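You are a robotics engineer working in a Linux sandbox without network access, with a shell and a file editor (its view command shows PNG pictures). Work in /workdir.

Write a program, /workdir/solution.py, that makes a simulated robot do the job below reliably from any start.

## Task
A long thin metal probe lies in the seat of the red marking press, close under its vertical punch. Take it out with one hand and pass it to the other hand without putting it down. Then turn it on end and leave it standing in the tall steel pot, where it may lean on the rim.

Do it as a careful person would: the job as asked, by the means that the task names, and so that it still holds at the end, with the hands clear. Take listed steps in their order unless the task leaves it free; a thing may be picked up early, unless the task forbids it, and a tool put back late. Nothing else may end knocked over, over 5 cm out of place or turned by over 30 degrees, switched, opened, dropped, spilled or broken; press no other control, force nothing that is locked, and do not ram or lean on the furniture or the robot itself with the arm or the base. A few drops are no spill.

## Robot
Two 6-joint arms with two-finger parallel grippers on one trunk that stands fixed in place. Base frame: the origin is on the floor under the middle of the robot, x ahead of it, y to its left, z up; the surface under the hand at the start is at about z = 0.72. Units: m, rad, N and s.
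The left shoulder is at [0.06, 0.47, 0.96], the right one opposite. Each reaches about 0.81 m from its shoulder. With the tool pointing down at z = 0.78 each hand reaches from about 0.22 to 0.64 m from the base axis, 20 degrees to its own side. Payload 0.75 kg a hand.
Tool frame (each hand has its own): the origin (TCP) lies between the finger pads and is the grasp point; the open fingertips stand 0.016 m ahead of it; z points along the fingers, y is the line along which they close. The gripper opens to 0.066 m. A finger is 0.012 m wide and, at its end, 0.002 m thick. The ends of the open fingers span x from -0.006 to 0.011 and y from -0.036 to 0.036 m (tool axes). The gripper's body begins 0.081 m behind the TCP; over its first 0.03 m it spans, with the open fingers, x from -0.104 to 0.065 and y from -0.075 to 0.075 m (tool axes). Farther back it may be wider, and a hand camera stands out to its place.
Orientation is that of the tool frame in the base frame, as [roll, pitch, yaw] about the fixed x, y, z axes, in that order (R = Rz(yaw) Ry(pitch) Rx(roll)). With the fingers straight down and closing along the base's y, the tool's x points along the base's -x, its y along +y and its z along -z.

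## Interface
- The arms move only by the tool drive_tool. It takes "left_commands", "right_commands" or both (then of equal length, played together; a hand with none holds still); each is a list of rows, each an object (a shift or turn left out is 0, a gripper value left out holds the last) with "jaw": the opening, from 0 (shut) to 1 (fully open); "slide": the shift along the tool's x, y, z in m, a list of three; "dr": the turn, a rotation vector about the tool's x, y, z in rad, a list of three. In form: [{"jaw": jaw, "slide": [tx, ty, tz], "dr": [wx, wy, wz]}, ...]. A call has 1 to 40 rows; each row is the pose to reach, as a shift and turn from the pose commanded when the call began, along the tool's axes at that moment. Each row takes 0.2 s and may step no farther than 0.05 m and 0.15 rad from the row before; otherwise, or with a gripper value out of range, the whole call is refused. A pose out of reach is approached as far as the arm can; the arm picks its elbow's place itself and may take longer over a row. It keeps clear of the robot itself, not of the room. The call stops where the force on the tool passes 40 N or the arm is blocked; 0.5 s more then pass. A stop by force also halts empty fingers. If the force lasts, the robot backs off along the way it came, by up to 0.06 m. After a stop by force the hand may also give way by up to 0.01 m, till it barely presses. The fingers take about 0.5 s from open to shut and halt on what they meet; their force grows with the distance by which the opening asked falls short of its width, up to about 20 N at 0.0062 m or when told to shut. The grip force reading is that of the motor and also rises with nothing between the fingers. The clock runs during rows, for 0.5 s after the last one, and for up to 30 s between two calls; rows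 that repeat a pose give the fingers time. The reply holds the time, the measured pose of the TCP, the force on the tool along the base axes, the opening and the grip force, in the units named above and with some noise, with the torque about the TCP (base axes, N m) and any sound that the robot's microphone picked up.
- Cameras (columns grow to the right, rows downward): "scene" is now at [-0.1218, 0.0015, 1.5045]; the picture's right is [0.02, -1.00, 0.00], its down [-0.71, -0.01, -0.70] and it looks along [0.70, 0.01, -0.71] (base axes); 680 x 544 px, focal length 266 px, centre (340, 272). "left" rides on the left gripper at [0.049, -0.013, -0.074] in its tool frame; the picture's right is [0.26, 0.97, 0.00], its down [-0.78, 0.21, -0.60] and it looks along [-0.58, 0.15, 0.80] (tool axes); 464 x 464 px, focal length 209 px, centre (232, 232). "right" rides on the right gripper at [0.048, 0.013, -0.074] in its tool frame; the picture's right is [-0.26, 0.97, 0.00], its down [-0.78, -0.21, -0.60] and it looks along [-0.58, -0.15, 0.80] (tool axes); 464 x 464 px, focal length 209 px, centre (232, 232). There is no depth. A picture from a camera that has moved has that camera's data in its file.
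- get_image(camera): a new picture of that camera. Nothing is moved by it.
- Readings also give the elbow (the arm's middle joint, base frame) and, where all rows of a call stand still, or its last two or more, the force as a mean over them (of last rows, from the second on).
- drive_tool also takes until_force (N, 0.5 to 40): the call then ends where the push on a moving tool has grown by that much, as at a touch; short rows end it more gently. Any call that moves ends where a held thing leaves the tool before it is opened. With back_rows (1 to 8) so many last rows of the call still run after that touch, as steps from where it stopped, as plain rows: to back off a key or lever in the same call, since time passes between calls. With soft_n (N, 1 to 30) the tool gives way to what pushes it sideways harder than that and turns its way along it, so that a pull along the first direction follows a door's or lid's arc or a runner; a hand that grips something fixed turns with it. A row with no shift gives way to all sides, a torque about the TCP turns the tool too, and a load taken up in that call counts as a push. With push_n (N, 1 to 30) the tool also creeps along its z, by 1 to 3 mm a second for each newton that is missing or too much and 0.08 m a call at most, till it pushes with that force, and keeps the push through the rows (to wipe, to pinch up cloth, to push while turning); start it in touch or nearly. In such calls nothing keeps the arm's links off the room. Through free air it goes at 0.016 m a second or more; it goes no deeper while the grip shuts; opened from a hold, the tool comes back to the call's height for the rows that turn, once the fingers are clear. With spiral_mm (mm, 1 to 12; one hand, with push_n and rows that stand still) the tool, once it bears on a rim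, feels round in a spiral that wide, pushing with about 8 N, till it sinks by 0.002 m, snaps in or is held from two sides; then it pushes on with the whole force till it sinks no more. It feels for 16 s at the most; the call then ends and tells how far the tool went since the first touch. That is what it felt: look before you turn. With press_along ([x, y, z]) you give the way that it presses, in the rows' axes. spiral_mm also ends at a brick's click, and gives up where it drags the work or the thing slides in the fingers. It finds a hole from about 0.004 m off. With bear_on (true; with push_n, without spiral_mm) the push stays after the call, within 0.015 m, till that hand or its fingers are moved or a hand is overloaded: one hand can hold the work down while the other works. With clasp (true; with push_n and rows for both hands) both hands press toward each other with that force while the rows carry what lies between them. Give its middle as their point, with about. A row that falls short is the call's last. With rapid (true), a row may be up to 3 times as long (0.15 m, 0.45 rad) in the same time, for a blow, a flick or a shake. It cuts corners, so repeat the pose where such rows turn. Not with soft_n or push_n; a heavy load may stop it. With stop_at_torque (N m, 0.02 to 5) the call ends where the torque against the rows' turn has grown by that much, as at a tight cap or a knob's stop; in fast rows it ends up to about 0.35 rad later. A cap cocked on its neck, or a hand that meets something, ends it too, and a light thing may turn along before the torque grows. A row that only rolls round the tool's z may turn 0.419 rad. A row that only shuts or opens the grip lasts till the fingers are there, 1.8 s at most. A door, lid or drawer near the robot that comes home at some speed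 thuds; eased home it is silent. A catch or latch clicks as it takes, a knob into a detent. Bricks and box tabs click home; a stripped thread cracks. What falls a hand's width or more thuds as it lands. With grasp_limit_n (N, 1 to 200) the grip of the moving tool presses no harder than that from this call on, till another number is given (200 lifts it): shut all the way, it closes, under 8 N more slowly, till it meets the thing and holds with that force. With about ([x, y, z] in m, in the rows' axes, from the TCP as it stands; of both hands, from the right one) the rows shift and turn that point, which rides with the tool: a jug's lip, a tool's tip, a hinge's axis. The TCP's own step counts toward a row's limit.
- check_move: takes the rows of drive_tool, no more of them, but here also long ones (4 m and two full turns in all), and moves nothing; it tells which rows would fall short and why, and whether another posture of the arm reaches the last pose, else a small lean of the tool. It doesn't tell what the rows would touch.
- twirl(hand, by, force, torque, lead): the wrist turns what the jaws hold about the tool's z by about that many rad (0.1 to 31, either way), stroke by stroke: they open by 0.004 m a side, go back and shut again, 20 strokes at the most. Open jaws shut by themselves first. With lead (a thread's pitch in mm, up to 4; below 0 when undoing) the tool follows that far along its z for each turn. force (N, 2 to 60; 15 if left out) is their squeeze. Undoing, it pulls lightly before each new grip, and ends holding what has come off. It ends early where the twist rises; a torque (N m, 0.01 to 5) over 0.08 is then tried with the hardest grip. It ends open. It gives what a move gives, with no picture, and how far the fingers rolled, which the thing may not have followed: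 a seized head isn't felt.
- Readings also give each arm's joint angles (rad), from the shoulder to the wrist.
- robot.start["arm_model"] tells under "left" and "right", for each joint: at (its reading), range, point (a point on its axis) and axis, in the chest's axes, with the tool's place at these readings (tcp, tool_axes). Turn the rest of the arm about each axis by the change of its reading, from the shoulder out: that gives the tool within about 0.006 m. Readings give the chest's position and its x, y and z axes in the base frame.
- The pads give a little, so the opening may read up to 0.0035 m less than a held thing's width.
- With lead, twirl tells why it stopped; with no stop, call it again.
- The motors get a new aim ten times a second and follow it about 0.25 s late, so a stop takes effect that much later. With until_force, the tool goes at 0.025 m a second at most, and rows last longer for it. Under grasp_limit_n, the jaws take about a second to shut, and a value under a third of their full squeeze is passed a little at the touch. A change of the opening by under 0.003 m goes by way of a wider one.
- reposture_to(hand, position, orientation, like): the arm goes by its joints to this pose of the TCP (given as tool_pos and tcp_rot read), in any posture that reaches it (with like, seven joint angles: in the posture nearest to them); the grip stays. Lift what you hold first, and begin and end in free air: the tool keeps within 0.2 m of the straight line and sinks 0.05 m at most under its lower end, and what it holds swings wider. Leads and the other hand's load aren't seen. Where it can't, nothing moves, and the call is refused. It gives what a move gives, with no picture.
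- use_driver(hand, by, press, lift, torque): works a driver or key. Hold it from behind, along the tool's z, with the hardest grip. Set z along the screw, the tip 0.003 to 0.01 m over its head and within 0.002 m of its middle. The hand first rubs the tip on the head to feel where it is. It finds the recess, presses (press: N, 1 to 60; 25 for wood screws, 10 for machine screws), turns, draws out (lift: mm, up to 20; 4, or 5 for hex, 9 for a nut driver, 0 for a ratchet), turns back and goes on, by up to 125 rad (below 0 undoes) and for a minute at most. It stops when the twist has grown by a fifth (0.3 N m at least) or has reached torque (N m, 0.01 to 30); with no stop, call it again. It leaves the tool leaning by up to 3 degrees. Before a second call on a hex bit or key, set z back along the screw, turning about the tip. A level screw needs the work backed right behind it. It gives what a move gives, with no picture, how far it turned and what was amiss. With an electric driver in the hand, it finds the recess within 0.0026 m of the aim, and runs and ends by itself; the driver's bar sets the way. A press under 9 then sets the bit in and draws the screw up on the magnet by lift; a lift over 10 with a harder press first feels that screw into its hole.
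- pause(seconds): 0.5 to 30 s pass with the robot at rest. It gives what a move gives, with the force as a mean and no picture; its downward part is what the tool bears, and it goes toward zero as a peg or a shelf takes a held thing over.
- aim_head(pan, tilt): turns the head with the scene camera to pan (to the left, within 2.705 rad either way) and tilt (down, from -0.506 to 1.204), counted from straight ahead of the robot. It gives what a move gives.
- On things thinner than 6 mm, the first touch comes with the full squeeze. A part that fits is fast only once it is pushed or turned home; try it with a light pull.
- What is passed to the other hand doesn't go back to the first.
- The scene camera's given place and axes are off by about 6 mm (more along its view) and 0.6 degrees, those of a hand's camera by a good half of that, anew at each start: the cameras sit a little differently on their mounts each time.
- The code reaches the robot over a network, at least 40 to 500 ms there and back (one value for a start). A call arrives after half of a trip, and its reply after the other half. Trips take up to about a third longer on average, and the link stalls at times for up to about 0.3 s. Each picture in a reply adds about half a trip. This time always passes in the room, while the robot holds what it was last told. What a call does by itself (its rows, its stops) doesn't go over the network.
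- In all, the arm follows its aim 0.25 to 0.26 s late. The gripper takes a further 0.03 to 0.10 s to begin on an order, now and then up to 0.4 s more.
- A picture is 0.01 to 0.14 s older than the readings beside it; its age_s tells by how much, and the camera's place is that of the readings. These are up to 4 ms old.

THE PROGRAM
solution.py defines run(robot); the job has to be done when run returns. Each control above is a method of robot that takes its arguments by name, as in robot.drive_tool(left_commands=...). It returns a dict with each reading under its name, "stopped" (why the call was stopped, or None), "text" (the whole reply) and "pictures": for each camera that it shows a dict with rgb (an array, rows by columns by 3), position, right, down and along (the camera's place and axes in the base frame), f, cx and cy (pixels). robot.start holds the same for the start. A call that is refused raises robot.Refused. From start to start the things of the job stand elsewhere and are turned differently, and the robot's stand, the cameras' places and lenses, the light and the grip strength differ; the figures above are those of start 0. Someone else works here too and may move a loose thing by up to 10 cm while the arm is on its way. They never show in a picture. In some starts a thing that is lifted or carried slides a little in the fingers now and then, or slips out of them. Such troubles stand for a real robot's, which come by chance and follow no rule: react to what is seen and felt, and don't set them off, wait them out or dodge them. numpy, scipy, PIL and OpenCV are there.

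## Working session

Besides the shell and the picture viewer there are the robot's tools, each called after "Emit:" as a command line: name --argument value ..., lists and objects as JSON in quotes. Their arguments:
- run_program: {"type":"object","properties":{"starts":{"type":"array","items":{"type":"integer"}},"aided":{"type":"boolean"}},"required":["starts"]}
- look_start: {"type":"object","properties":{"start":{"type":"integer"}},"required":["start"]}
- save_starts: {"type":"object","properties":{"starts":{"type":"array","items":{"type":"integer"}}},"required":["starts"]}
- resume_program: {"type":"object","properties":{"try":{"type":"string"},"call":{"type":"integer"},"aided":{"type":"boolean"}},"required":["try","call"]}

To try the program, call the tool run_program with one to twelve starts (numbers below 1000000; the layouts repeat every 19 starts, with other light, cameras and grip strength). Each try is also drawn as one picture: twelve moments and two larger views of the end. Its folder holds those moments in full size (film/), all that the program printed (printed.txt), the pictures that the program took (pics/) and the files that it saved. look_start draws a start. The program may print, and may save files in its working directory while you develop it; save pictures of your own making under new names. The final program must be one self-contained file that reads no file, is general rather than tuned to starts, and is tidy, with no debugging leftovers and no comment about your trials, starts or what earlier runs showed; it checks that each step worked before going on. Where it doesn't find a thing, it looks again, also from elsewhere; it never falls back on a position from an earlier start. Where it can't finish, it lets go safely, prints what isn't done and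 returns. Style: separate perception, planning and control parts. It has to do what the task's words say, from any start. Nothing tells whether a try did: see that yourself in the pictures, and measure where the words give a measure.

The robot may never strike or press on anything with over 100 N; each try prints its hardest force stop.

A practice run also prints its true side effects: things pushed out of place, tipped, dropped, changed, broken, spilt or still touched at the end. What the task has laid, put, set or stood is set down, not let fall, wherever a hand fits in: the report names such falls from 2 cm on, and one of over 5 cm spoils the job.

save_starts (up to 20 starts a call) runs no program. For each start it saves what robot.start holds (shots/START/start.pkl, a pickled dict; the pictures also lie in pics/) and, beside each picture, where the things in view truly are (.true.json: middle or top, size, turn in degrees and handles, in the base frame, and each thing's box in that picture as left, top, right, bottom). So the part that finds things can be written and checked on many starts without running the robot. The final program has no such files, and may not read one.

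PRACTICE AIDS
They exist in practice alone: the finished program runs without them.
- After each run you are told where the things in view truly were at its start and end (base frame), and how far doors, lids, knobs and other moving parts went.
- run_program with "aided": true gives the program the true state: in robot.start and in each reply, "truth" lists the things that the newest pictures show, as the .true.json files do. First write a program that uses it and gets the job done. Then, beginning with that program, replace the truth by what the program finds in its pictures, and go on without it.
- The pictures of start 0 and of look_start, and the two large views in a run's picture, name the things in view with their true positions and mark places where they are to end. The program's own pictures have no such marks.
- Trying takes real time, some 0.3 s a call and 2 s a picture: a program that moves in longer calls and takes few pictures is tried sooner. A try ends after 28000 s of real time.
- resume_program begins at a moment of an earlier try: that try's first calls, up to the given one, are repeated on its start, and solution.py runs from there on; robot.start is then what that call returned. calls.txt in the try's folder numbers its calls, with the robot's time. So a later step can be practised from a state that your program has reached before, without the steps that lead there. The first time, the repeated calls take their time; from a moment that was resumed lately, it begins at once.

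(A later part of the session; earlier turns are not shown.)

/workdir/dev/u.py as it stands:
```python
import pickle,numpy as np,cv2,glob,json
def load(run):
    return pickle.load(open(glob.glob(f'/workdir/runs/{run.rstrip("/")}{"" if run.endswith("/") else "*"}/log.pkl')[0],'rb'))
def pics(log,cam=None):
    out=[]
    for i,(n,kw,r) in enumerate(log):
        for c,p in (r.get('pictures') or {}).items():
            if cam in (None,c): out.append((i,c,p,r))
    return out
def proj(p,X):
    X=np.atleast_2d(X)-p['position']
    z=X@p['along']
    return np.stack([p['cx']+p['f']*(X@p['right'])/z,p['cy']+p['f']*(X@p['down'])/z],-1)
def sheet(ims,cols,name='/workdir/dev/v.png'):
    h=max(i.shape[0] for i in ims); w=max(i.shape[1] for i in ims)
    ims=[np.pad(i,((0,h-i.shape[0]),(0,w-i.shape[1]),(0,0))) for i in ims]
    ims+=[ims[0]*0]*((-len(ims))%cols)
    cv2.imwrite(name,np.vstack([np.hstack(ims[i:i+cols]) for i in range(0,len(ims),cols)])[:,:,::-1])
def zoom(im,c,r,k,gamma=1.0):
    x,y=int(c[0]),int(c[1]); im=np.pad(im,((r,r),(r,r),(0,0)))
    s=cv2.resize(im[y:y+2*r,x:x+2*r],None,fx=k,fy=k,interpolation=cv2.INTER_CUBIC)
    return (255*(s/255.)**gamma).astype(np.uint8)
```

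Emit:
run_program --starts '[1,2,3,4,5,7,9,15]' --aided true

```text
start 1: the program ran to its end; ended at 123 s after 73 calls; force stops 0; side effects: none; picture: runs/006_start1/film.png
truly, at the start (base frame, m): metal probe middle [0.63, -0.385, 0.762], turned -90.0 degrees; steel pot middle [0.37, 0.3, 0.775], turned -80.0 degrees; lid middle [0.665, 0.094, 0.863], turned -90.0 degrees; chip brush middle [0.483, 0.31, 0.727], turned -84.0 degrees; oil bottle middle [0.665, 0.094, 0.794], turned -90.0 degrees; press lever middle [0.634, -0.419, 1.01], turned to -0.0 degrees (shut 0.0, open 85.0); collet middle [0.65, 0.164, 0.738], turned -90.0 degrees; press ram middle [0.63, -0.385, 0.892], slid to -0.0 (shut 0.0, open 0.038); oilstone middle [0.56, 0.35, 0.731], turned -95.0 degrees; left bench drawer middle [0.332, 0.277, 0.603], slid to 0.0 (shut 0.0, open 0.34); collet middle [0.65, 0.271, 0.741], turned -90.0 degrees
truly, at the end (base frame, m): metal probe middle [0.37, 0.281, 0.816], turned 87.0 degrees; steel pot middle [0.37, 0.3, 0.775], turned -80.0 degrees; spanner middle [0.335, 0.475, 0.725], turned -90.0 degrees; steel cup middle [0.285, 0.675, 0.745], turned -90.0 degrees; press lever middle [0.634, -0.419, 1.01], turned to -0.0 degrees (shut 0.0, open 85.0); chip brush middle [0.483, 0.31, 0.727], turned -84.0 degrees; oilstone middle [0.56, 0.35, 0.731], turned -95.0 degrees; press ram middle [0.63, -0.385, 0.892], slid to -0.0 (shut 0.0, open 0.038)
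truly, parts that move: press lever turns from 0 (shut) to 85 (open) degrees: -0 at the start, -0 to -0 on the way, -0 at the end; press ram slides from 0 (shut) to 38 (open) mm: -0 at the start, -0 to -0 on the way, -0 at the end; left bench drawer slides from 0 (shut) to 340 (open) mm: 0 at the start, 0 to 0 on the way, 0 at the end; right bench drawer slides from 0 (shut) to 340 (open) mm: 0 at the start, 0 to 0 on the way, 0 at the end; air supply valve turns from 0 (shut) to 90 (open) degrees: 90 at the start, 90 to 90 on the way, 90 at the end; clamp valve turns from 0 (shut) to 60 (open) degrees: 0 at the start, 0 to 0 on the way, 0 at the end; pressure knob turns from 0 (shut) to 180 (open) degrees: 90 at the start, 90 to 90 on the way, 90 at the end; emergency stop slides from 0 (shut) to 8 (open) mm: 0 at the start, 0 to 0 on the way, 0 at the end
pre [-2 -4  1  1  1  0]
at [ 45. -20.] [ 3  0 -2  0 -1  1]
settled [ 3  0 -2  0 -1  1]
width 0.0026
lift [13. 13.]
out [21. 21.]
probe [ 0.373 -0.023  0.942] [0.372, -0.025, 0.943]
width 0.0026 0.0026
width 0.0026
insert [ 90. -15.] 0.7610846112814187
[0.733, 0.927] [0.37, 0.3, 0.775]

start 2: the program ran to its end; ended at 107 s after 68 calls; force stops 0; side effects: none; picture: runs/006_start2/film.png
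truly, at the start (base frame, m): metal probe middle [0.68, -0.235, 0.762], turned -90.0 degrees; steel pot middle [0.42, 0.14, 0.775], turned -52.0 degrees; press lever middle [0.684, -0.269, 1.01], turned to -0.0 degrees (shut 0.0, open 85.0); press ram middle [0.68, -0.235, 0.892], slid to -0.0 (shut 0.0, open 0.038); lid middle [0.715, -0.072, 0.863], turned -90.0 degrees; oil bottle middle [0.715, -0.072, 0.794], turned -90.0 degrees
truly, at the end (base frame, m): metal probe middle [0.424, 0.159, 0.815], turned -102.0 degrees; steel pot middle [0.42, 0.14, 0.775], turned -52.0 degrees; spanner middle [0.385, 0.625, 0.725], turned -90.0 degrees; chip brush middle [0.533, 0.46, 0.727], turned -84.0 degrees; oilstone middle [0.61, 0.5, 0.731], turned -95.0 degrees
truly, parts that move: press lever turns from 0 (shut) to 85 (open) degrees: -0 at the start, -0 to -0 on the way, -0 at the end; press ram slides from 0 (shut) to 38 (open) mm: -0 at the start, -0 to -0 on the way, -0 at the end; air supply valve turns from 0 (shut) to 90 (open) degrees: 90 at the start, 90 to 90 on the way, 90 at the end; pressure knob turns from 0 (shut) to 180 (open) degrees: 90 at the start, 90 to 90 on the way, 90 at the end; clamp valve turns from 0 (shut) to 60 (open) degrees: 0 at the start, 0 to 0 on the way, 0 at the end; spindle speed dial turns from 0 (shut) to 120 (open) degrees: 60 at the start, 60 to 60 on the way, 60 at the end; probe feed button slides from 0 (shut) to 4 (open) mm: -0 at the start, -0 to -0 on the way, -0 at the end; emergency stop slides from 0 (shut) to 8 (open) mm: 0 at the start, 0 to 0 on the way, 0 at the end
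pre [ 0 -1  0  2  1  0]
at [ 55. -25.] [ 2 -2 -1 -3  2 -1]
settled [ 7 -2 -1 -1 -1  0]
width 0.0025
lift [18. 18.]
out [22. 22.]
probe [ 0.422 -0.026  0.939] [0.417, -0.03, 0.939]
width 0.0025 0.0025
width 0.0025
insert [75. 15.] 0.7832017348469931
[0.738, 0.93] [0.42, 0.14, 0.775]

start 3: the program crashed; ended at 84 s after 53 calls; force stops 0; side effects: blank is still touched; picture: runs/006_start3/film.png
truly, at the start (base frame, m): metal probe middle [0.668, -0.223, 0.762], turned -135.0 degrees; steel pot middle [0.709, 0.216, 0.775], turned -74.0 degrees
truly, at the end (base frame, m): metal probe middle [0.519, -0.007, 1.013], turned -90.0 degrees; steel pot middle [0.709, 0.216, 0.775], turned -74.0 degrees; press lever middle [0.647, -0.25, 1.01], turned to -0.0 degrees (shut 0.0, open 85.0); press ram middle [0.668, -0.223, 0.892], slid to -0.0 (shut 0.0, open 0.038); lid middle [0.88, 0.004, 0.863], turned -135.0 degrees; right bench drawer middle [0.597, 0.127, 0.603], slid to 0.0 (shut 0.0, open 0.34); oil bottle middle [0.88, 0.004, 0.794], turned -135.0 degrees
truly, parts that move: press lever turns from 0 (shut) to 85 (open) degrees: -0 at the start, -0 to -0 on the way, -0 at the end; press ram slides from 0 (shut) to 38 (open) mm: -0 at the start, -0 to -0 on the way, -0 at the end; air supply valve turns from 0 (shut) to 90 (open) degrees: 90 at the start, 90 to 90 on the way, 90 at the end; pressure knob turns from 0 (shut) to 180 (open) degrees: 90 at the start, 90 to 90 on the way, 90 at the end; clamp valve turns from 0 (shut) to 60 (open) degrees: 0 at the start, 0 to 0 on the way, 0 at the end; probe feed button slides from 0 (shut) to 4 (open) mm: -0 at the start, -0 to -0 on the way, -0 at the end; right bench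 drawer slides from 0 (shut) to 340 (open) mm: 0 at the start, 0 to 0 on the way, 0 at the end
pre [3 0 1 0 1 1]
at [45. -0.] [-5 -4 -5 -2 -1  0]
settled [-2 -3  8 -1 -1  1]
width 0.0024
lift [21. 22.]
out [22. 23.]
probe [ 0.522 -0.005  0.942] [0.511, -0.008, 0.943]
width 0.0028 0.0024
width 0.0028
insert [165.  15.] 0.052990940076900916
Traceback (most recent call last):
  File "solution.py", line 689, in run
    _run(L)
    ~~~~^^^
  File "solution.py", line 668, in run
    L.glide(shifted(L.pose, UP * 0.08), step=0.025); L.swing(shifted(P[0], UP * 0.03)); L.look(); L.glide(P[0]); L.settle(P[0], hold[1]); L.look(); scene()
                                                     ~~~~~~~^^^^^^^^^^^^^^^^^^^^^^^^^^
  File "solution.py", line 588, in swing
    path += joint_path(self.kinematics, path[-1], self.reach(T))
                                                  ~~~~~~~~~~^^^
  File "solution.py", line 557, in reach
    raise Stopped(f"a pose is out of the {self.hand} arm's reach")
<run_path>.Stopped: a pose is out of the left arm's reach

start 4: the program ran to its end; ended at 127 s after 77 calls; force stops 0; side effects: none; picture: runs/006_start4/film.png
truly, at the start (base frame, m): metal probe middle [0.58, -0.435, 0.762], turned -90.0 degrees; steel pot middle [0.34, 0.171, 0.775], turned 31.0 degrees; lid middle [0.615, 0.04, 0.863], turned -90.0 degrees; press lever middle [0.584, -0.469, 1.01], turned to -0.0 degrees (shut 0.0, open 85.0); oil bottle middle [0.615, 0.04, 0.794], turned -90.0 degrees; chip brush middle [0.433, 0.26, 0.727], turned -84.0 degrees; press ram middle [0.58, -0.435, 0.892], slid to -0.0 (shut 0.0, open 0.038); collet middle [0.6, 0.11, 0.738], turned -90.0 degrees; collet middle [0.6, 0.217, 0.741], turned -90.0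 degrees; oilstone middle [0.51, 0.3, 0.731], turned -95.0 degrees; emergency stop middle [0.725, 0.035, 0.824], slid to 0.0 (shut 0.0, open 0.008); collet middle [0.6, 0.253, 0.741], turned -90.0 degrees; collet rack middle [0.6, 0.235, 0.731], turned -90.0 degrees; spindle stop button middle [0.72, 0.095, 0.804], slid to -0.0 (shut 0.0, open 0.004); spindle start button middle [0.72, 0.145, 0.804], slid to -0.0 (shut 0.0, open 0.004); spindle speed dial middle [0.722, -0.04, 0.807], turned to 60.0 degrees (shut 0.0, open 120.0)
truly, at the end (base frame, m): metal probe middle [0.35, 0.188, 0.815], turned -122.0 degrees; steel pot middle [0.34, 0.171, 0.775], turned 31.0 degrees; press lever middle [0.584, -0.469, 1.01], turned to -0.0 degrees (shut 0.0, open 85.0); spanner middle [0.285, 0.425, 0.725], turned -90.0 degrees; steel cup middle [0.235, 0.625, 0.745], turned -90.0 degrees; press ram middle [0.58, -0.435, 0.892], slid to -0.0 (shut 0.0, open 0.038); probe rest middle [0.545, 0.57, 0.736], turned -90.0 degrees; oilstone middle [0.51, 0.3, 0.731], turned -95.0 degrees; chip brush middle [0.433, 0.26, 0.727], turned -84.0 degrees
truly, parts that move: press lever turns from 0 (shut) to 85 (open) degrees: -0 at the start, -0 to -0 on the way, -0 at the end; press ram slides from 0 (shut) to 38 (open) mm: -0 at the start, -0 to -0 on the way, -0 at the end; emergency stop slides from 0 (shut) to 8 (open) mm: 0 at the start, 0 to 0 on the way, 0 at the end; spindle stop button slides from 0 (shut) to 4 (open) mm: -0 at the start, -0 to -0 on the way, -0 at the end; spindle start button slides from 0 (shut) to 4 (open) mm: -0 at the start, -0 to -0 on the way, -0 at the end; spindle speed dial turns from 0 (shut) to 120 (open) degrees: 60 at the start, 60 to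 60 on the way, 60 at the end; air supply valve turns from 0 (shut) to 90 (open) degrees: 90 at the start, 90 to 90 on the way, 90 at the end; clamp valve turns from 0 (shut) to 60 (open) degrees: 0 at the start, 0 to 0 on the way, 0 at the end
pre [  0   0 -11   1   2  -1]
at [45. -5.] [-2  5  6  0  0  0]
settled [-2  5  6  0  0  0]
width 0.0027
lift [14. 13.]
out [19. 17.]
probe [0.332 0.    0.942] [0.336, 0.004, 0.942]
width 0.0029 0.0027
width 0.0029
insert [60. 15.] 0.7646000507505262
[0.73, 0.924] [0.34, 0.171, 0.775]

start 5: the program ran to its end; ended at 132 s after 69 calls; force stops 0; side effects: blank was dropped, not set down; picture: runs/006_start5/film.png
truly, at the start (base frame, m): metal probe middle [0.63, -0.385, 0.762], turned -90.0 degrees; steel pot middle [0.406, 0.303, 0.775], turned 177.0 degrees; chip brush middle [0.483, 0.31, 0.727], turned -84.0 degrees; lid middle [0.665, 0.092, 0.863], turned -90.0 degrees; press ram middle [0.63, -0.385, 0.892], slid to -0.0 (shut 0.0, open 0.038); oil bottle middle [0.665, 0.092, 0.794], turned -90.0 degrees; press lever middle [0.634, -0.419, 1.01], turned to -0.0 degrees (shut 0.0, open 85.0); oilstone middle [0.56, 0.35, 0.731], turned -95.0 degrees; collet middle [0.65, 0.162, 0.738], turned -90.0 degrees; left bench drawer middle [0.332, 0.277, 0.603], slid to 0.0 (shut 0.0, open 0.34); spanner middle [0.335, 0.475, 0.725], turned -90.0 degrees; collet middle [0.65, 0.269, 0.741], turned -90.0 degrees
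truly, at the end (base frame, m): metal probe middle [0.395, 0.043, 0.722], turned -90.0 degrees; steel pot middle [0.406, 0.303, 0.775], turned 177.0 degrees; spanner middle [0.335, 0.475, 0.725], turned -90.0 degrees; steel cup middle [0.285, 0.675, 0.745], turned -90.0 degrees; press lever middle [0.634, -0.419, 1.01], turned to -0.0 degrees (shut 0.0, open 85.0); chip brush middle [0.483, 0.31, 0.727], turned -84.0 degrees; oilstone middle [0.56, 0.35, 0.731], turned -95.0 degrees; press ram middle [0.63, -0.385, 0.892], slid to -0.0 (shut 0.0, open 0.038)
truly, parts that move: press ram slides from 0 (shut) to 38 (open) mm: -0 at the start, -0 to -0 on the way, -0 at the end; press lever turns from 0 (shut) to 85 (open) degrees: -0 at the start, -0 to -0 on the way, -0 at the end; left bench drawer slides from 0 (shut) to 340 (open) mm: 0 at the start, 0 to 0 on the way, 0 at the end; air supply valve turns from 0 (shut) to 90 (open) degrees: 90 at the start, 90 to 90 on the way, 90 at the end; clamp valve turns from 0 (shut) to 60 (open) degrees: 0 at the start, 0 to 0 on the way, 0 at the end; pressure knob turns from 0 (shut) to 180 (open) degrees: 90 at the start, 90 to 90 on the way, 90 at the end; emergency stop slides from 0 (shut) to 8 (open) mm: 0 at the start, 0 to 0 on the way, 0 at the end; spindle stop button slides from 0 (shut) to 4 (open) mm: -0 at the start, -0 to -0 on the way, -0 at the end
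pre [ -2   3 -10   3   3  -3]
at [ 45. -20.] [4 0 2 0 1 0]
settled [4 0 2 0 1 0]
width 0.0026
lift [13. 13.]
out [22. 22.]
probe [0.393 0.043 0.944] [0.395, 0.042, 0.935]
width 0.0 0.0026
width 0.0
insert [-135.   15.] 0.7829909289624384
[0.719, 0.725] [0.406, 0.303, 0.775]

start 7: the program ran to its end; ended at 120 s after 75 calls; force stops 0; side effects: none; picture: runs/006_start7/film.png
truly, at the start (base frame, m): metal probe middle [0.58, -0.385, 0.762], turned -90.0 degrees; steel pot middle [0.317, 0.2, 0.775], turned 109.0 degrees; press lever middle [0.584, -0.419, 1.01], turned to -0.0 degrees (shut 0.0, open 85.0); lid middle [0.615, 0.098, 0.863], turned -90.0 degrees; press ram middle [0.58, -0.385, 0.892], slid to -0.0 (shut 0.0, open 0.038); chip brush middle [0.433, 0.31, 0.727], turned -84.0 degrees
truly, at the end (base frame, m): metal probe middle [0.336, 0.202, 0.815], turned -176.0 degrees; steel pot middle [0.317, 0.2, 0.775], turned 109.0 degrees; spanner middle [0.285, 0.475, 0.725], turned -90.0 degrees; steel cup middle [0.235, 0.675, 0.745], turned -90.0 degrees; press lever middle [0.584, -0.419, 1.01], turned to -0.0 degrees (shut 0.0, open 85.0); press ram middle [0.58, -0.385, 0.892], slid to -0.0 (shut 0.0, open 0.038); chip brush middle [0.433, 0.31, 0.727], turned -84.0 degrees; oilstone middle [0.51, 0.35, 0.731], turned -95.0 degrees; probe rest middle [0.545, 0.62, 0.736], turned -90.0 degrees
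truly, parts that move: press lever turns from 0 (shut) to 85 (open) degrees: -0 at the start, -0 to -0 on the way, -0 at the end; press ram slides from 0 (shut) to 38 (open) mm: -0 at the start, -0 to -0 on the way, -0 at the end; air supply valve turns from 0 (shut) to 90 (open) degrees: 90 at the start, 90 to 90 on the way, 90 at the end; clamp valve turns from 0 (shut) to 60 (open) degrees: 0 at the start, 0 to 0 on the way, 0 at the end; pressure knob turns from 0 (shut) to 180 (open) degrees: 90 at the start, 90 to 90 on the way, 90 at the end; emergency stop slides from 0 (shut) to 8 (open) mm: 0 at the start, 0 to 0 on the way, 0 at the end; spindle stop button slides from 0 (shut) to 4 (open) mm: -0 at the start, -0 to -0 on the way, -0 at the end; spindle start button slides from 0 (shut) to 4 (open) mm: -0 at the start, -0 to -0 on the way, -0 at the end
pre [-2  4 -6  5  0 -2]
at [45. -0.] [ 0  0 -2  2  1 -2]
settled [ 0  0 -2  0  1  1]
width 0.0024
lift [13. 14.]
out [22. 22.]
probe [ 0.321 -0.019  0.942] [0.315, -0.022, 0.943]
width 0.0026 0.0024
width 0.0026
insert [-180.  -15.] 0.7511520921965884
[0.727, 0.92] [0.317, 0.2, 0.775]

start 9: the program ran to its end; ended at 111 s after 68 calls; force stops 0; side effects: none; picture: runs/006_start9/film.png
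truly, at the start (base frame, m): metal probe middle [0.68, -0.335, 0.762], turned -90.0 degrees; steel pot middle [0.377, 0.173, 0.775], turned -146.0 degrees; lid middle [0.636, -0.025, 0.863], turned -90.0 degrees
truly, at the end (base frame, m): metal probe middle [0.361, 0.162, 0.815], turned 32.0 degrees; steel pot middle [0.377, 0.173, 0.775], turned -146.0 degrees; spanner middle [0.385, 0.525, 0.725], turned -90.0 degrees; steel cup middle [0.335, 0.725, 0.745], turned -90.0 degrees; chip brush middle [0.533, 0.36, 0.727], turned -84.0 degrees
truly, parts that move: press ram slides from 0 (shut) to 38 (open) mm: -0 at the start, -0 to -0 on the way, -0 at the end; press lever turns from 0 (shut) to 85 (open) degrees: -0 at the start, -0 to -0 on the way, -0 at the end; air supply valve turns from 0 (shut) to 90 (open) degrees: 90 at the start, 90 to 90 on the way, 90 at the end; right bench drawer slides from 0 (shut) to 340 (open) mm: 0 at the start, 0 to 0 on the way, 0 at the end; clamp valve turns from 0 (shut) to 60 (open) degrees: 0 at the start, 0 to 0 on the way, 0 at the end; pressure knob turns from 0 (shut) to 180 (open) degrees: 90 at the start, 90 to 90 on the way, 90 at the end; spindle speed dial turns from 0 (shut) to 120 (open) degrees: 60 at the start, 60 to 60 on the way, 60 at the end; probe feed button slides from 0 (shut) to 4 (open) mm: -0 at the start, -0 to -0 on the way, -0 at the end
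pre [ 6 -1 -1  0  1 -1]
at [ 50. -30.] [-4  1  5 -1 -1  0]
settled [-4  1  5 -1 -1  0]
width 0.0025
lift [9. 9.]
out [21. 21.]
probe [ 0.39  -0.018  0.933] [0.395, -0.017, 0.936]
width 0.0025 0.0025
width 0.0025
insert [-150.   15.] 0.7308891707154492
[0.729, 0.923] [0.377, 0.173, 0.775]

start 15: the program ran to its end; ended at 110 s after 72 calls; force stops 0; side effects: none; picture: runs/006_start15/film.png
truly, at the start (base frame, m): metal probe middle [0.63, -0.185, 0.762], turned -90.0 degrees; steel pot middle [0.334, 0.164, 0.775], turned 137.0 degrees; press lever middle [0.634, -0.219, 1.01], turned to -0.0 degrees (shut 0.0, open 85.0); press ram middle [0.63, -0.185, 0.892], slid to -0.0 (shut 0.0, open 0.038); lid middle [0.665, -0.034, 0.863], turned -90.0 degrees; oil bottle middle [0.665, -0.034, 0.794], turned -90.0 degrees; collet middle [0.65, 0.143, 0.741], turned -90.0 degrees; collet middle [0.65, 0.18, 0.741], turned -90.0 degrees
truly, at the end (base frame, m): metal probe middle [0.344, 0.181, 0.815], turned -121.0 degrees; steel pot middle [0.334, 0.164, 0.775], turned 137.0 degrees; spanner middle [0.335, 0.675, 0.725], turned -90.0 degrees; chip brush middle [0.483, 0.51, 0.727], turned -84.0 degrees; oilstone middle [0.56, 0.55, 0.731], turned -95.0 degrees
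truly, parts that move: press lever turns from 0 (shut) to 85 (open) degrees: -0 at the start, -0 to -0 on the way, -0 at the end; press ram slides from 0 (shut) to 38 (open) mm: -0 at the start, -0 to -0 on the way, -0 at the end; left bench drawer slides from 0 (shut) to 340 (open) mm: 0 at the start, 0 to 0 on the way, 0 at the end; air supply valve turns from 0 (shut) to 90 (open) degrees: 90 at the start, 90 to 90 on the way, 90 at the end; pressure knob turns from 0 (shut) to 180 (open) degrees: 90 at the start, 90 to 90 on the way, 90 at the end; clamp valve turns from 0 (shut) to 60 (open) degrees: 0 at the start, 0 to 0 on the way, 0 at the end; probe feed button slides from 0 (shut) to 4 (open) mm: -0 at the start, -0 to -0 on the way, -0 at the end; spindle speed dial turns from 0 (shut) to 120 (open) degrees: 60 at the start, 60 to 60 on the way, 60 at the end
pre [-7  3 -5  3  4 -3]
at [ 45. -10.] [ 2  0  2  1  2 -2]
settled [  2 -10   1  -1   0   0]
width 0.0025
lift [17. 18.]
out [22. 25.]
probe [ 0.353 -0.02   0.942] [0.359, -0.019, 0.945]
width 0.0025 0.0025
width 0.0025
insert [60. 15.] 0.7754923629635195
[0.731, 0.924] [0.334, 0.164, 0.775]
```

```bash
cd /workdir/dev && python -c "
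from u import *
ims=[]
for s in (5,1,3,9):
    L=load(f'006_start{s}/')
    P=[p for p in pics(L)[11:] if p[1]!='scene']
    ims+=[P[k][2]['rgb'] for k in (3,4,5,6)]
sheet(ims,4)
"
```

```text
(no output)
```

View /workdir/dev/v.png

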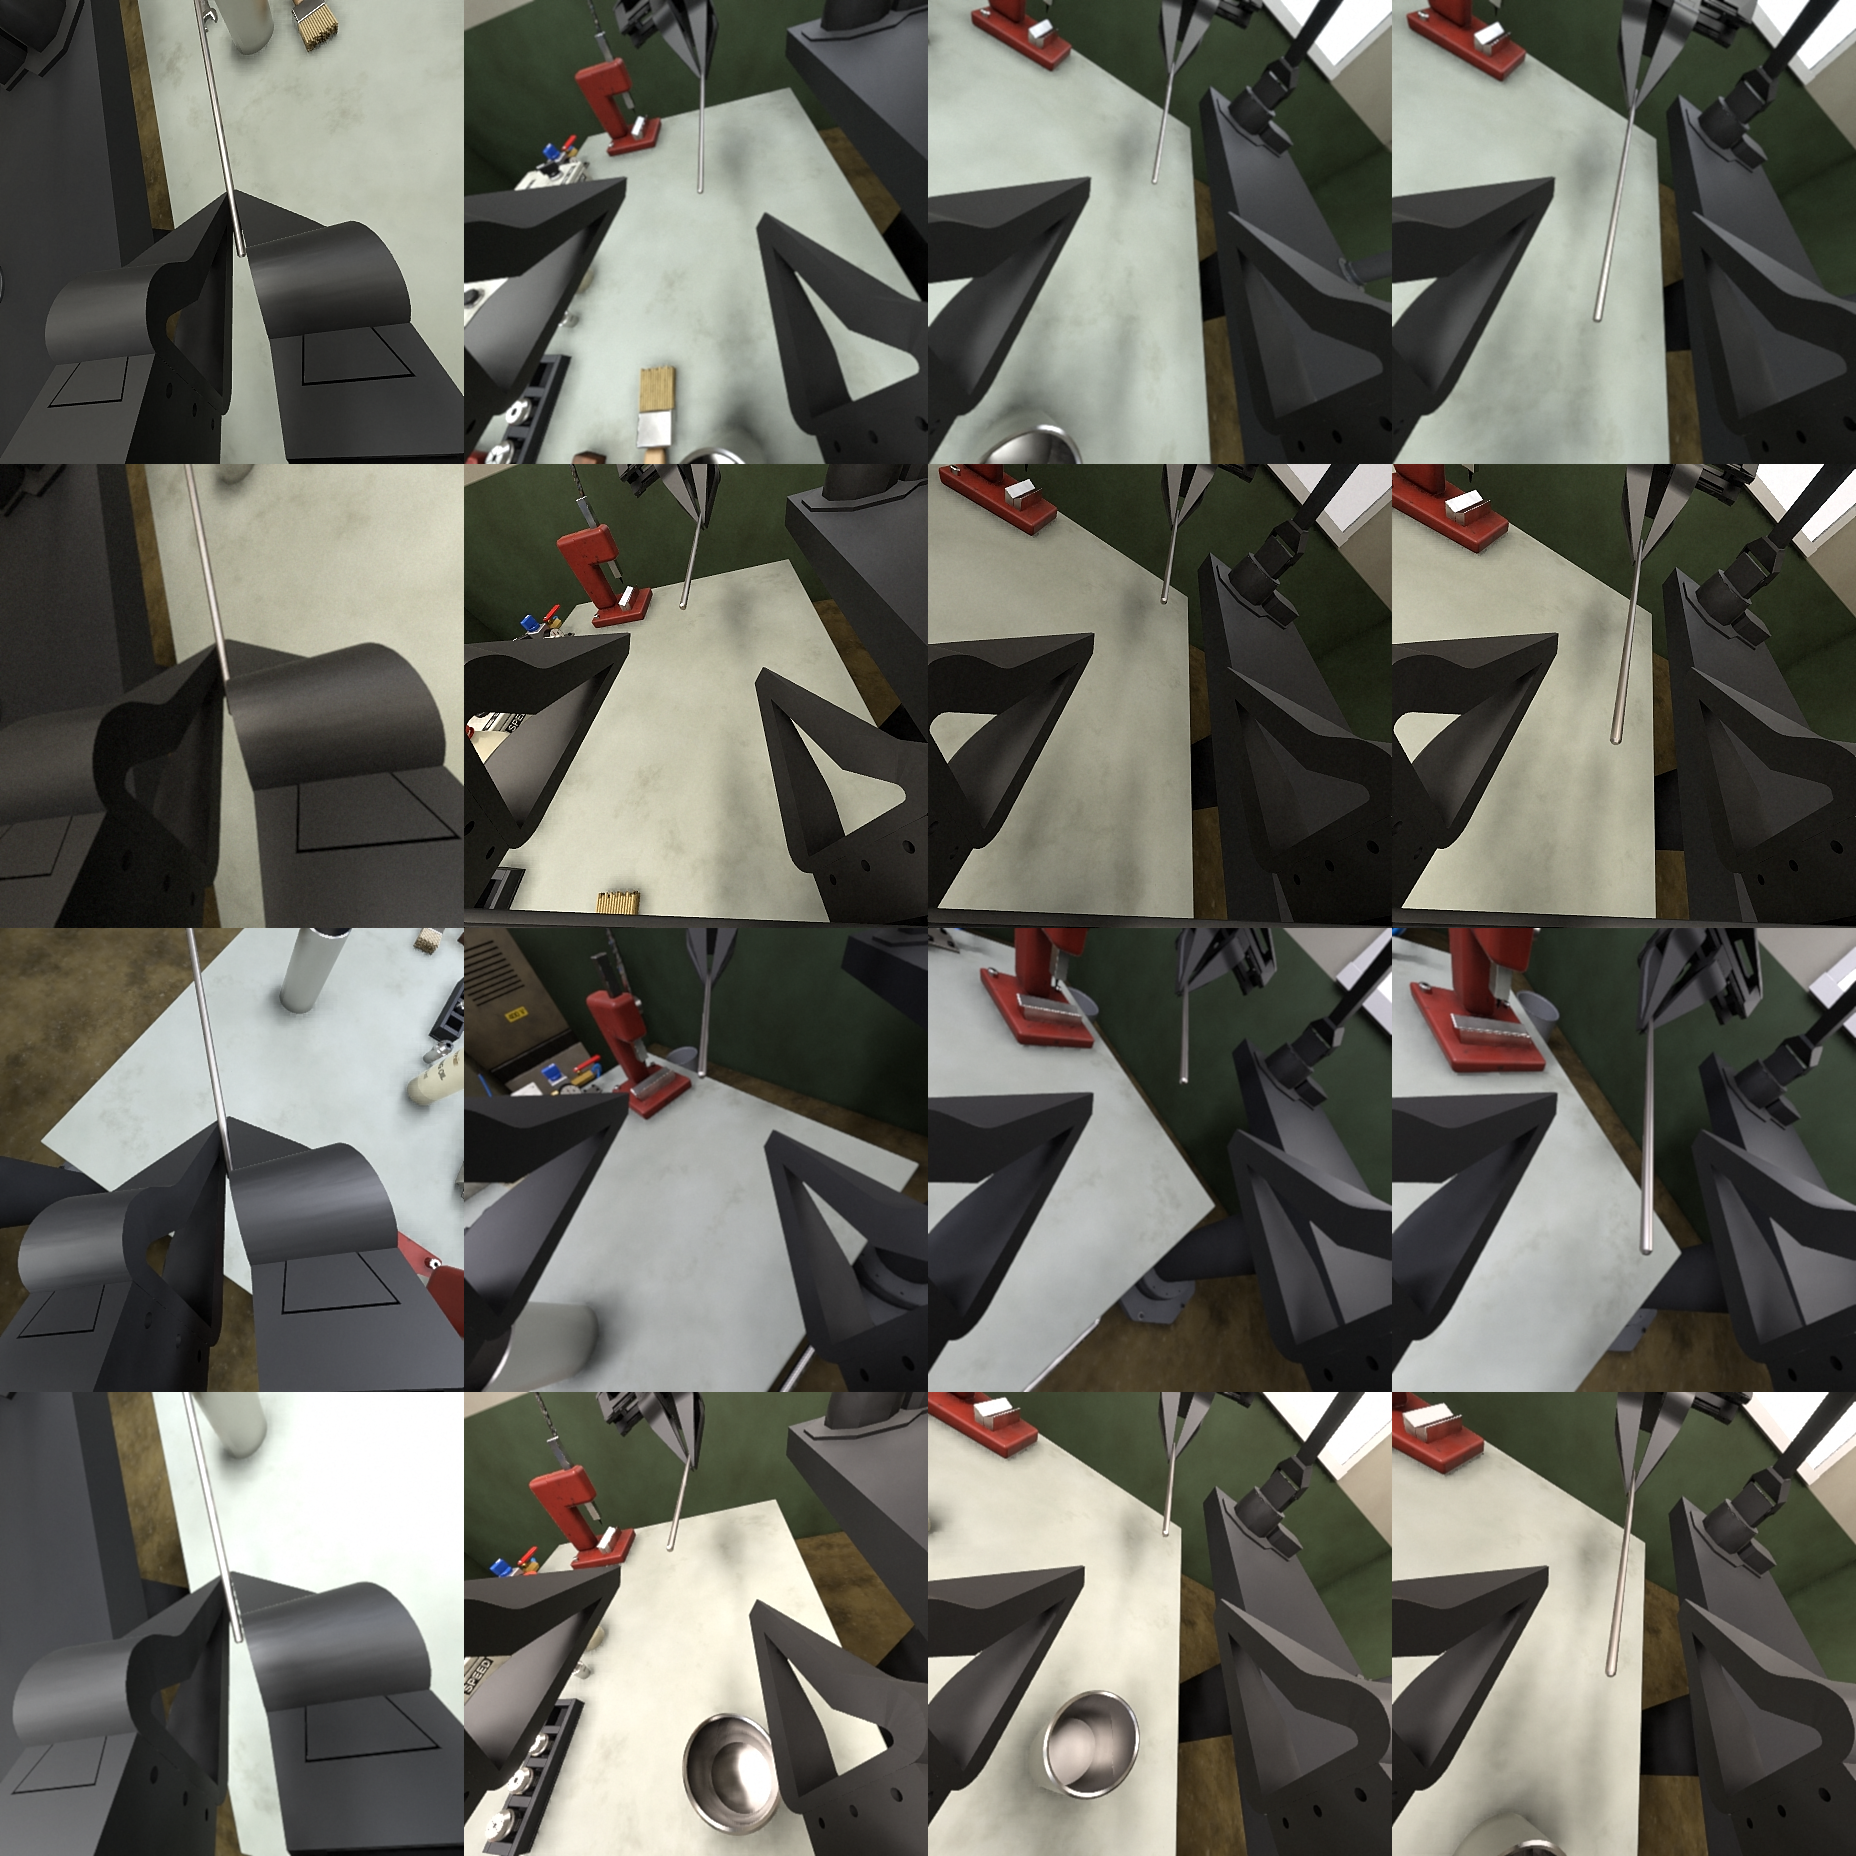

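```bash
cd /workdir/dev && python -c "
from u import *
for s in (5,1):
  L=load(f'006_start{s}/')
  for i,c,p,r in pics(L)[9:]:
    t=[t for t in r['truth'] if t['name']=='metal probe']
    print(s,i,c,[ (x['centre'],x['yaw'],x['tilt'],x['foot_top_z']) for x in t])
"
```

```text
5 19 left [([0.63, -0.385, 0.762], -90.0, 0, [0.76, 0.764])]
5 22 right [([0.63, -0.385, 0.762], -90.0, 0, [0.76, 0.764])]
5 27 right [([0.63, -0.385, 0.762], -90.0, 0, [0.76, 0.764])]
5 29 right [([0.632, -0.385, 0.765], -89.0, 5, [0.761, 0.769])]
5 32 right [([0.631, -0.385, 0.781], -90.0, 5, [0.777, 0.784])]
5 36 right [([0.395, 0.042, 0.935], -90.0, 29, [0.925, 0.944])]
5 37 scene [([0.395, 0.042, 0.935], -90.0, 29, [0.925, 0.944])]
5 39 left [([0.395, 0.043, 0.935], -90.0, 29, [0.925, 0.945])]
5 41 left [([0.395, 0.043, 0.935], -90.0, 29, [0.925, 0.944])]
5 43 left [([0.395, 0.043, 0.934], -90.0, 29, [0.925, 0.944])]
5 44 right [([0.395, 0.043, 0.934], -90.0, 29, [0.924, 0.944])]
5 46 left [([0.395, 0.043, 0.934], -90.0, 29, [0.924, 0.944])]
5 49 right [([0.395, 0.043, 0.722], -90.0, 29, [0.719, 0.725])]
5 52 left [([0.395, 0.043, 0.722], -90.0, 29, [0.719, 0.725])]
5 53 scene [([0.395, 0.043, 0.722], -90.0, 29, [0.719, 0.725])]
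5 57 left [([0.395, 0.043, 0.722], -90.0, 29, [0.719, 0.725])]
5 59 left [([0.395, 0.043, 0.722], -90.0, 29, [0.719, 0.725])]
5 60 scene [([0.395, 0.043, 0.722], -90.0, 29, [0.719, 0.725])]
5 62 left [([0.395, 0.043, 0.722], -90.0, 29, [0.719, 0.725])]
5 63 scene [([0.395, 0.043, 0.722], -90.0, 29, [0.719, 0.725])]
5 65 left [([0.395, 0.043, 0.722], -90.0, 29, [0.719, 0.725])]
5 67 left [([0.395, 0.043, 0.722], -90.0, 29, [0.719, 0.725])]
5 69 scene [([0.395, 0.043, 0.722], -90.0, 29, [0.719, 0.725])]
1 18 left [([0.63, -0.385, 0.762], -90.0, 0, [0.76, 0.764])]
1 21 right [([0.63, -0.385, 0.762], -90.0, 0, [0.76, 0.764])]
1 25 right [([0.63, -0.385, 0.762], -90.0, 0, [0.76, 0.764])]
1 27 right [([0.63, -0.385, 0.762], -90.0, 0, [0.76, 0.765])]
1 30 right [([0.63, -0.384, 0.781], -90.0, 0, [0.778, 0.783])]
1 34 right [([0.372, -0.025, 0.943], -91.0, 35, [0.939, 0.947])]
1 35 scene [([0.372, -0.025, 0.943], -91.0, 35, [0.939, 0.947])]
1 37 left [([0.373, -0.024, 0.946], -91.0, 34, [0.942, 0.949])]
1 39 left [([0.374, -0.024, 0.947], -91.0, 34, [0.943, 0.95])]
1 42 left [([0.374, -0.023, 0.948], -91.0, 34, [0.945, 0.951])]
1 43 right [([0.374, -0.023, 0.948], -91.0, 34, [0.945, 0.951])]
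1 45 left [([0.373, -0.023, 0.948], -91.0, 34, [0.945, 0.952])]
1 48 right [([0.372, -0.024, 0.947], -91.0, 34, [0.944, 0.95])]
1 51 left [([0.372, -0.023, 0.946], -90.0, 34, [0.943, 0.949])]
1 52 scene [([0.372, -0.023, 0.945], -90.0, 34, [0.942, 0.949])]
1 56 left [([0.371, 0.283, 0.992], 85.0, 77, [0.895, 1.09])]
1 62 left [([0.369, 0.28, 0.96], 87.0, 78, [0.862, 1.057])]
1 63 scene [([0.369, 0.28, 0.96], 87.0, 78, [0.862, 1.057])]
1 66 left [([0.371, 0.295, 0.83], 87.0, 77, [0.733, 0.927])]
1 67 scene [([0.371, 0.295, 0.83], 87.0, 77, [0.733, 0.927])]
1 69 left [([0.37, 0.281, 0.816], 87.0, 63, [0.727, 0.904])]
1 71 left [([0.37, 0.281, 0.816], 87.0, 63, [0.727, 0.904])]
1 73 scene [([0.37, 0.281, 0.816], 87.0, 63, [0.727, 0.904])]
```

```bash
cd /workdir/dev && python -c "
from u import *
ims=[]
for s in (1,2,4,7,9,15):
    L=load(f'006_start{s}/')
    P=[p for p in pics(L)[11:] if p[1]!='scene']
    ims+=[P[k][2]['rgb'][:300,80:400] for k in (10,11,12,13,14,15)]
sheet(ims,6)
"
```

```text
(no output)
```

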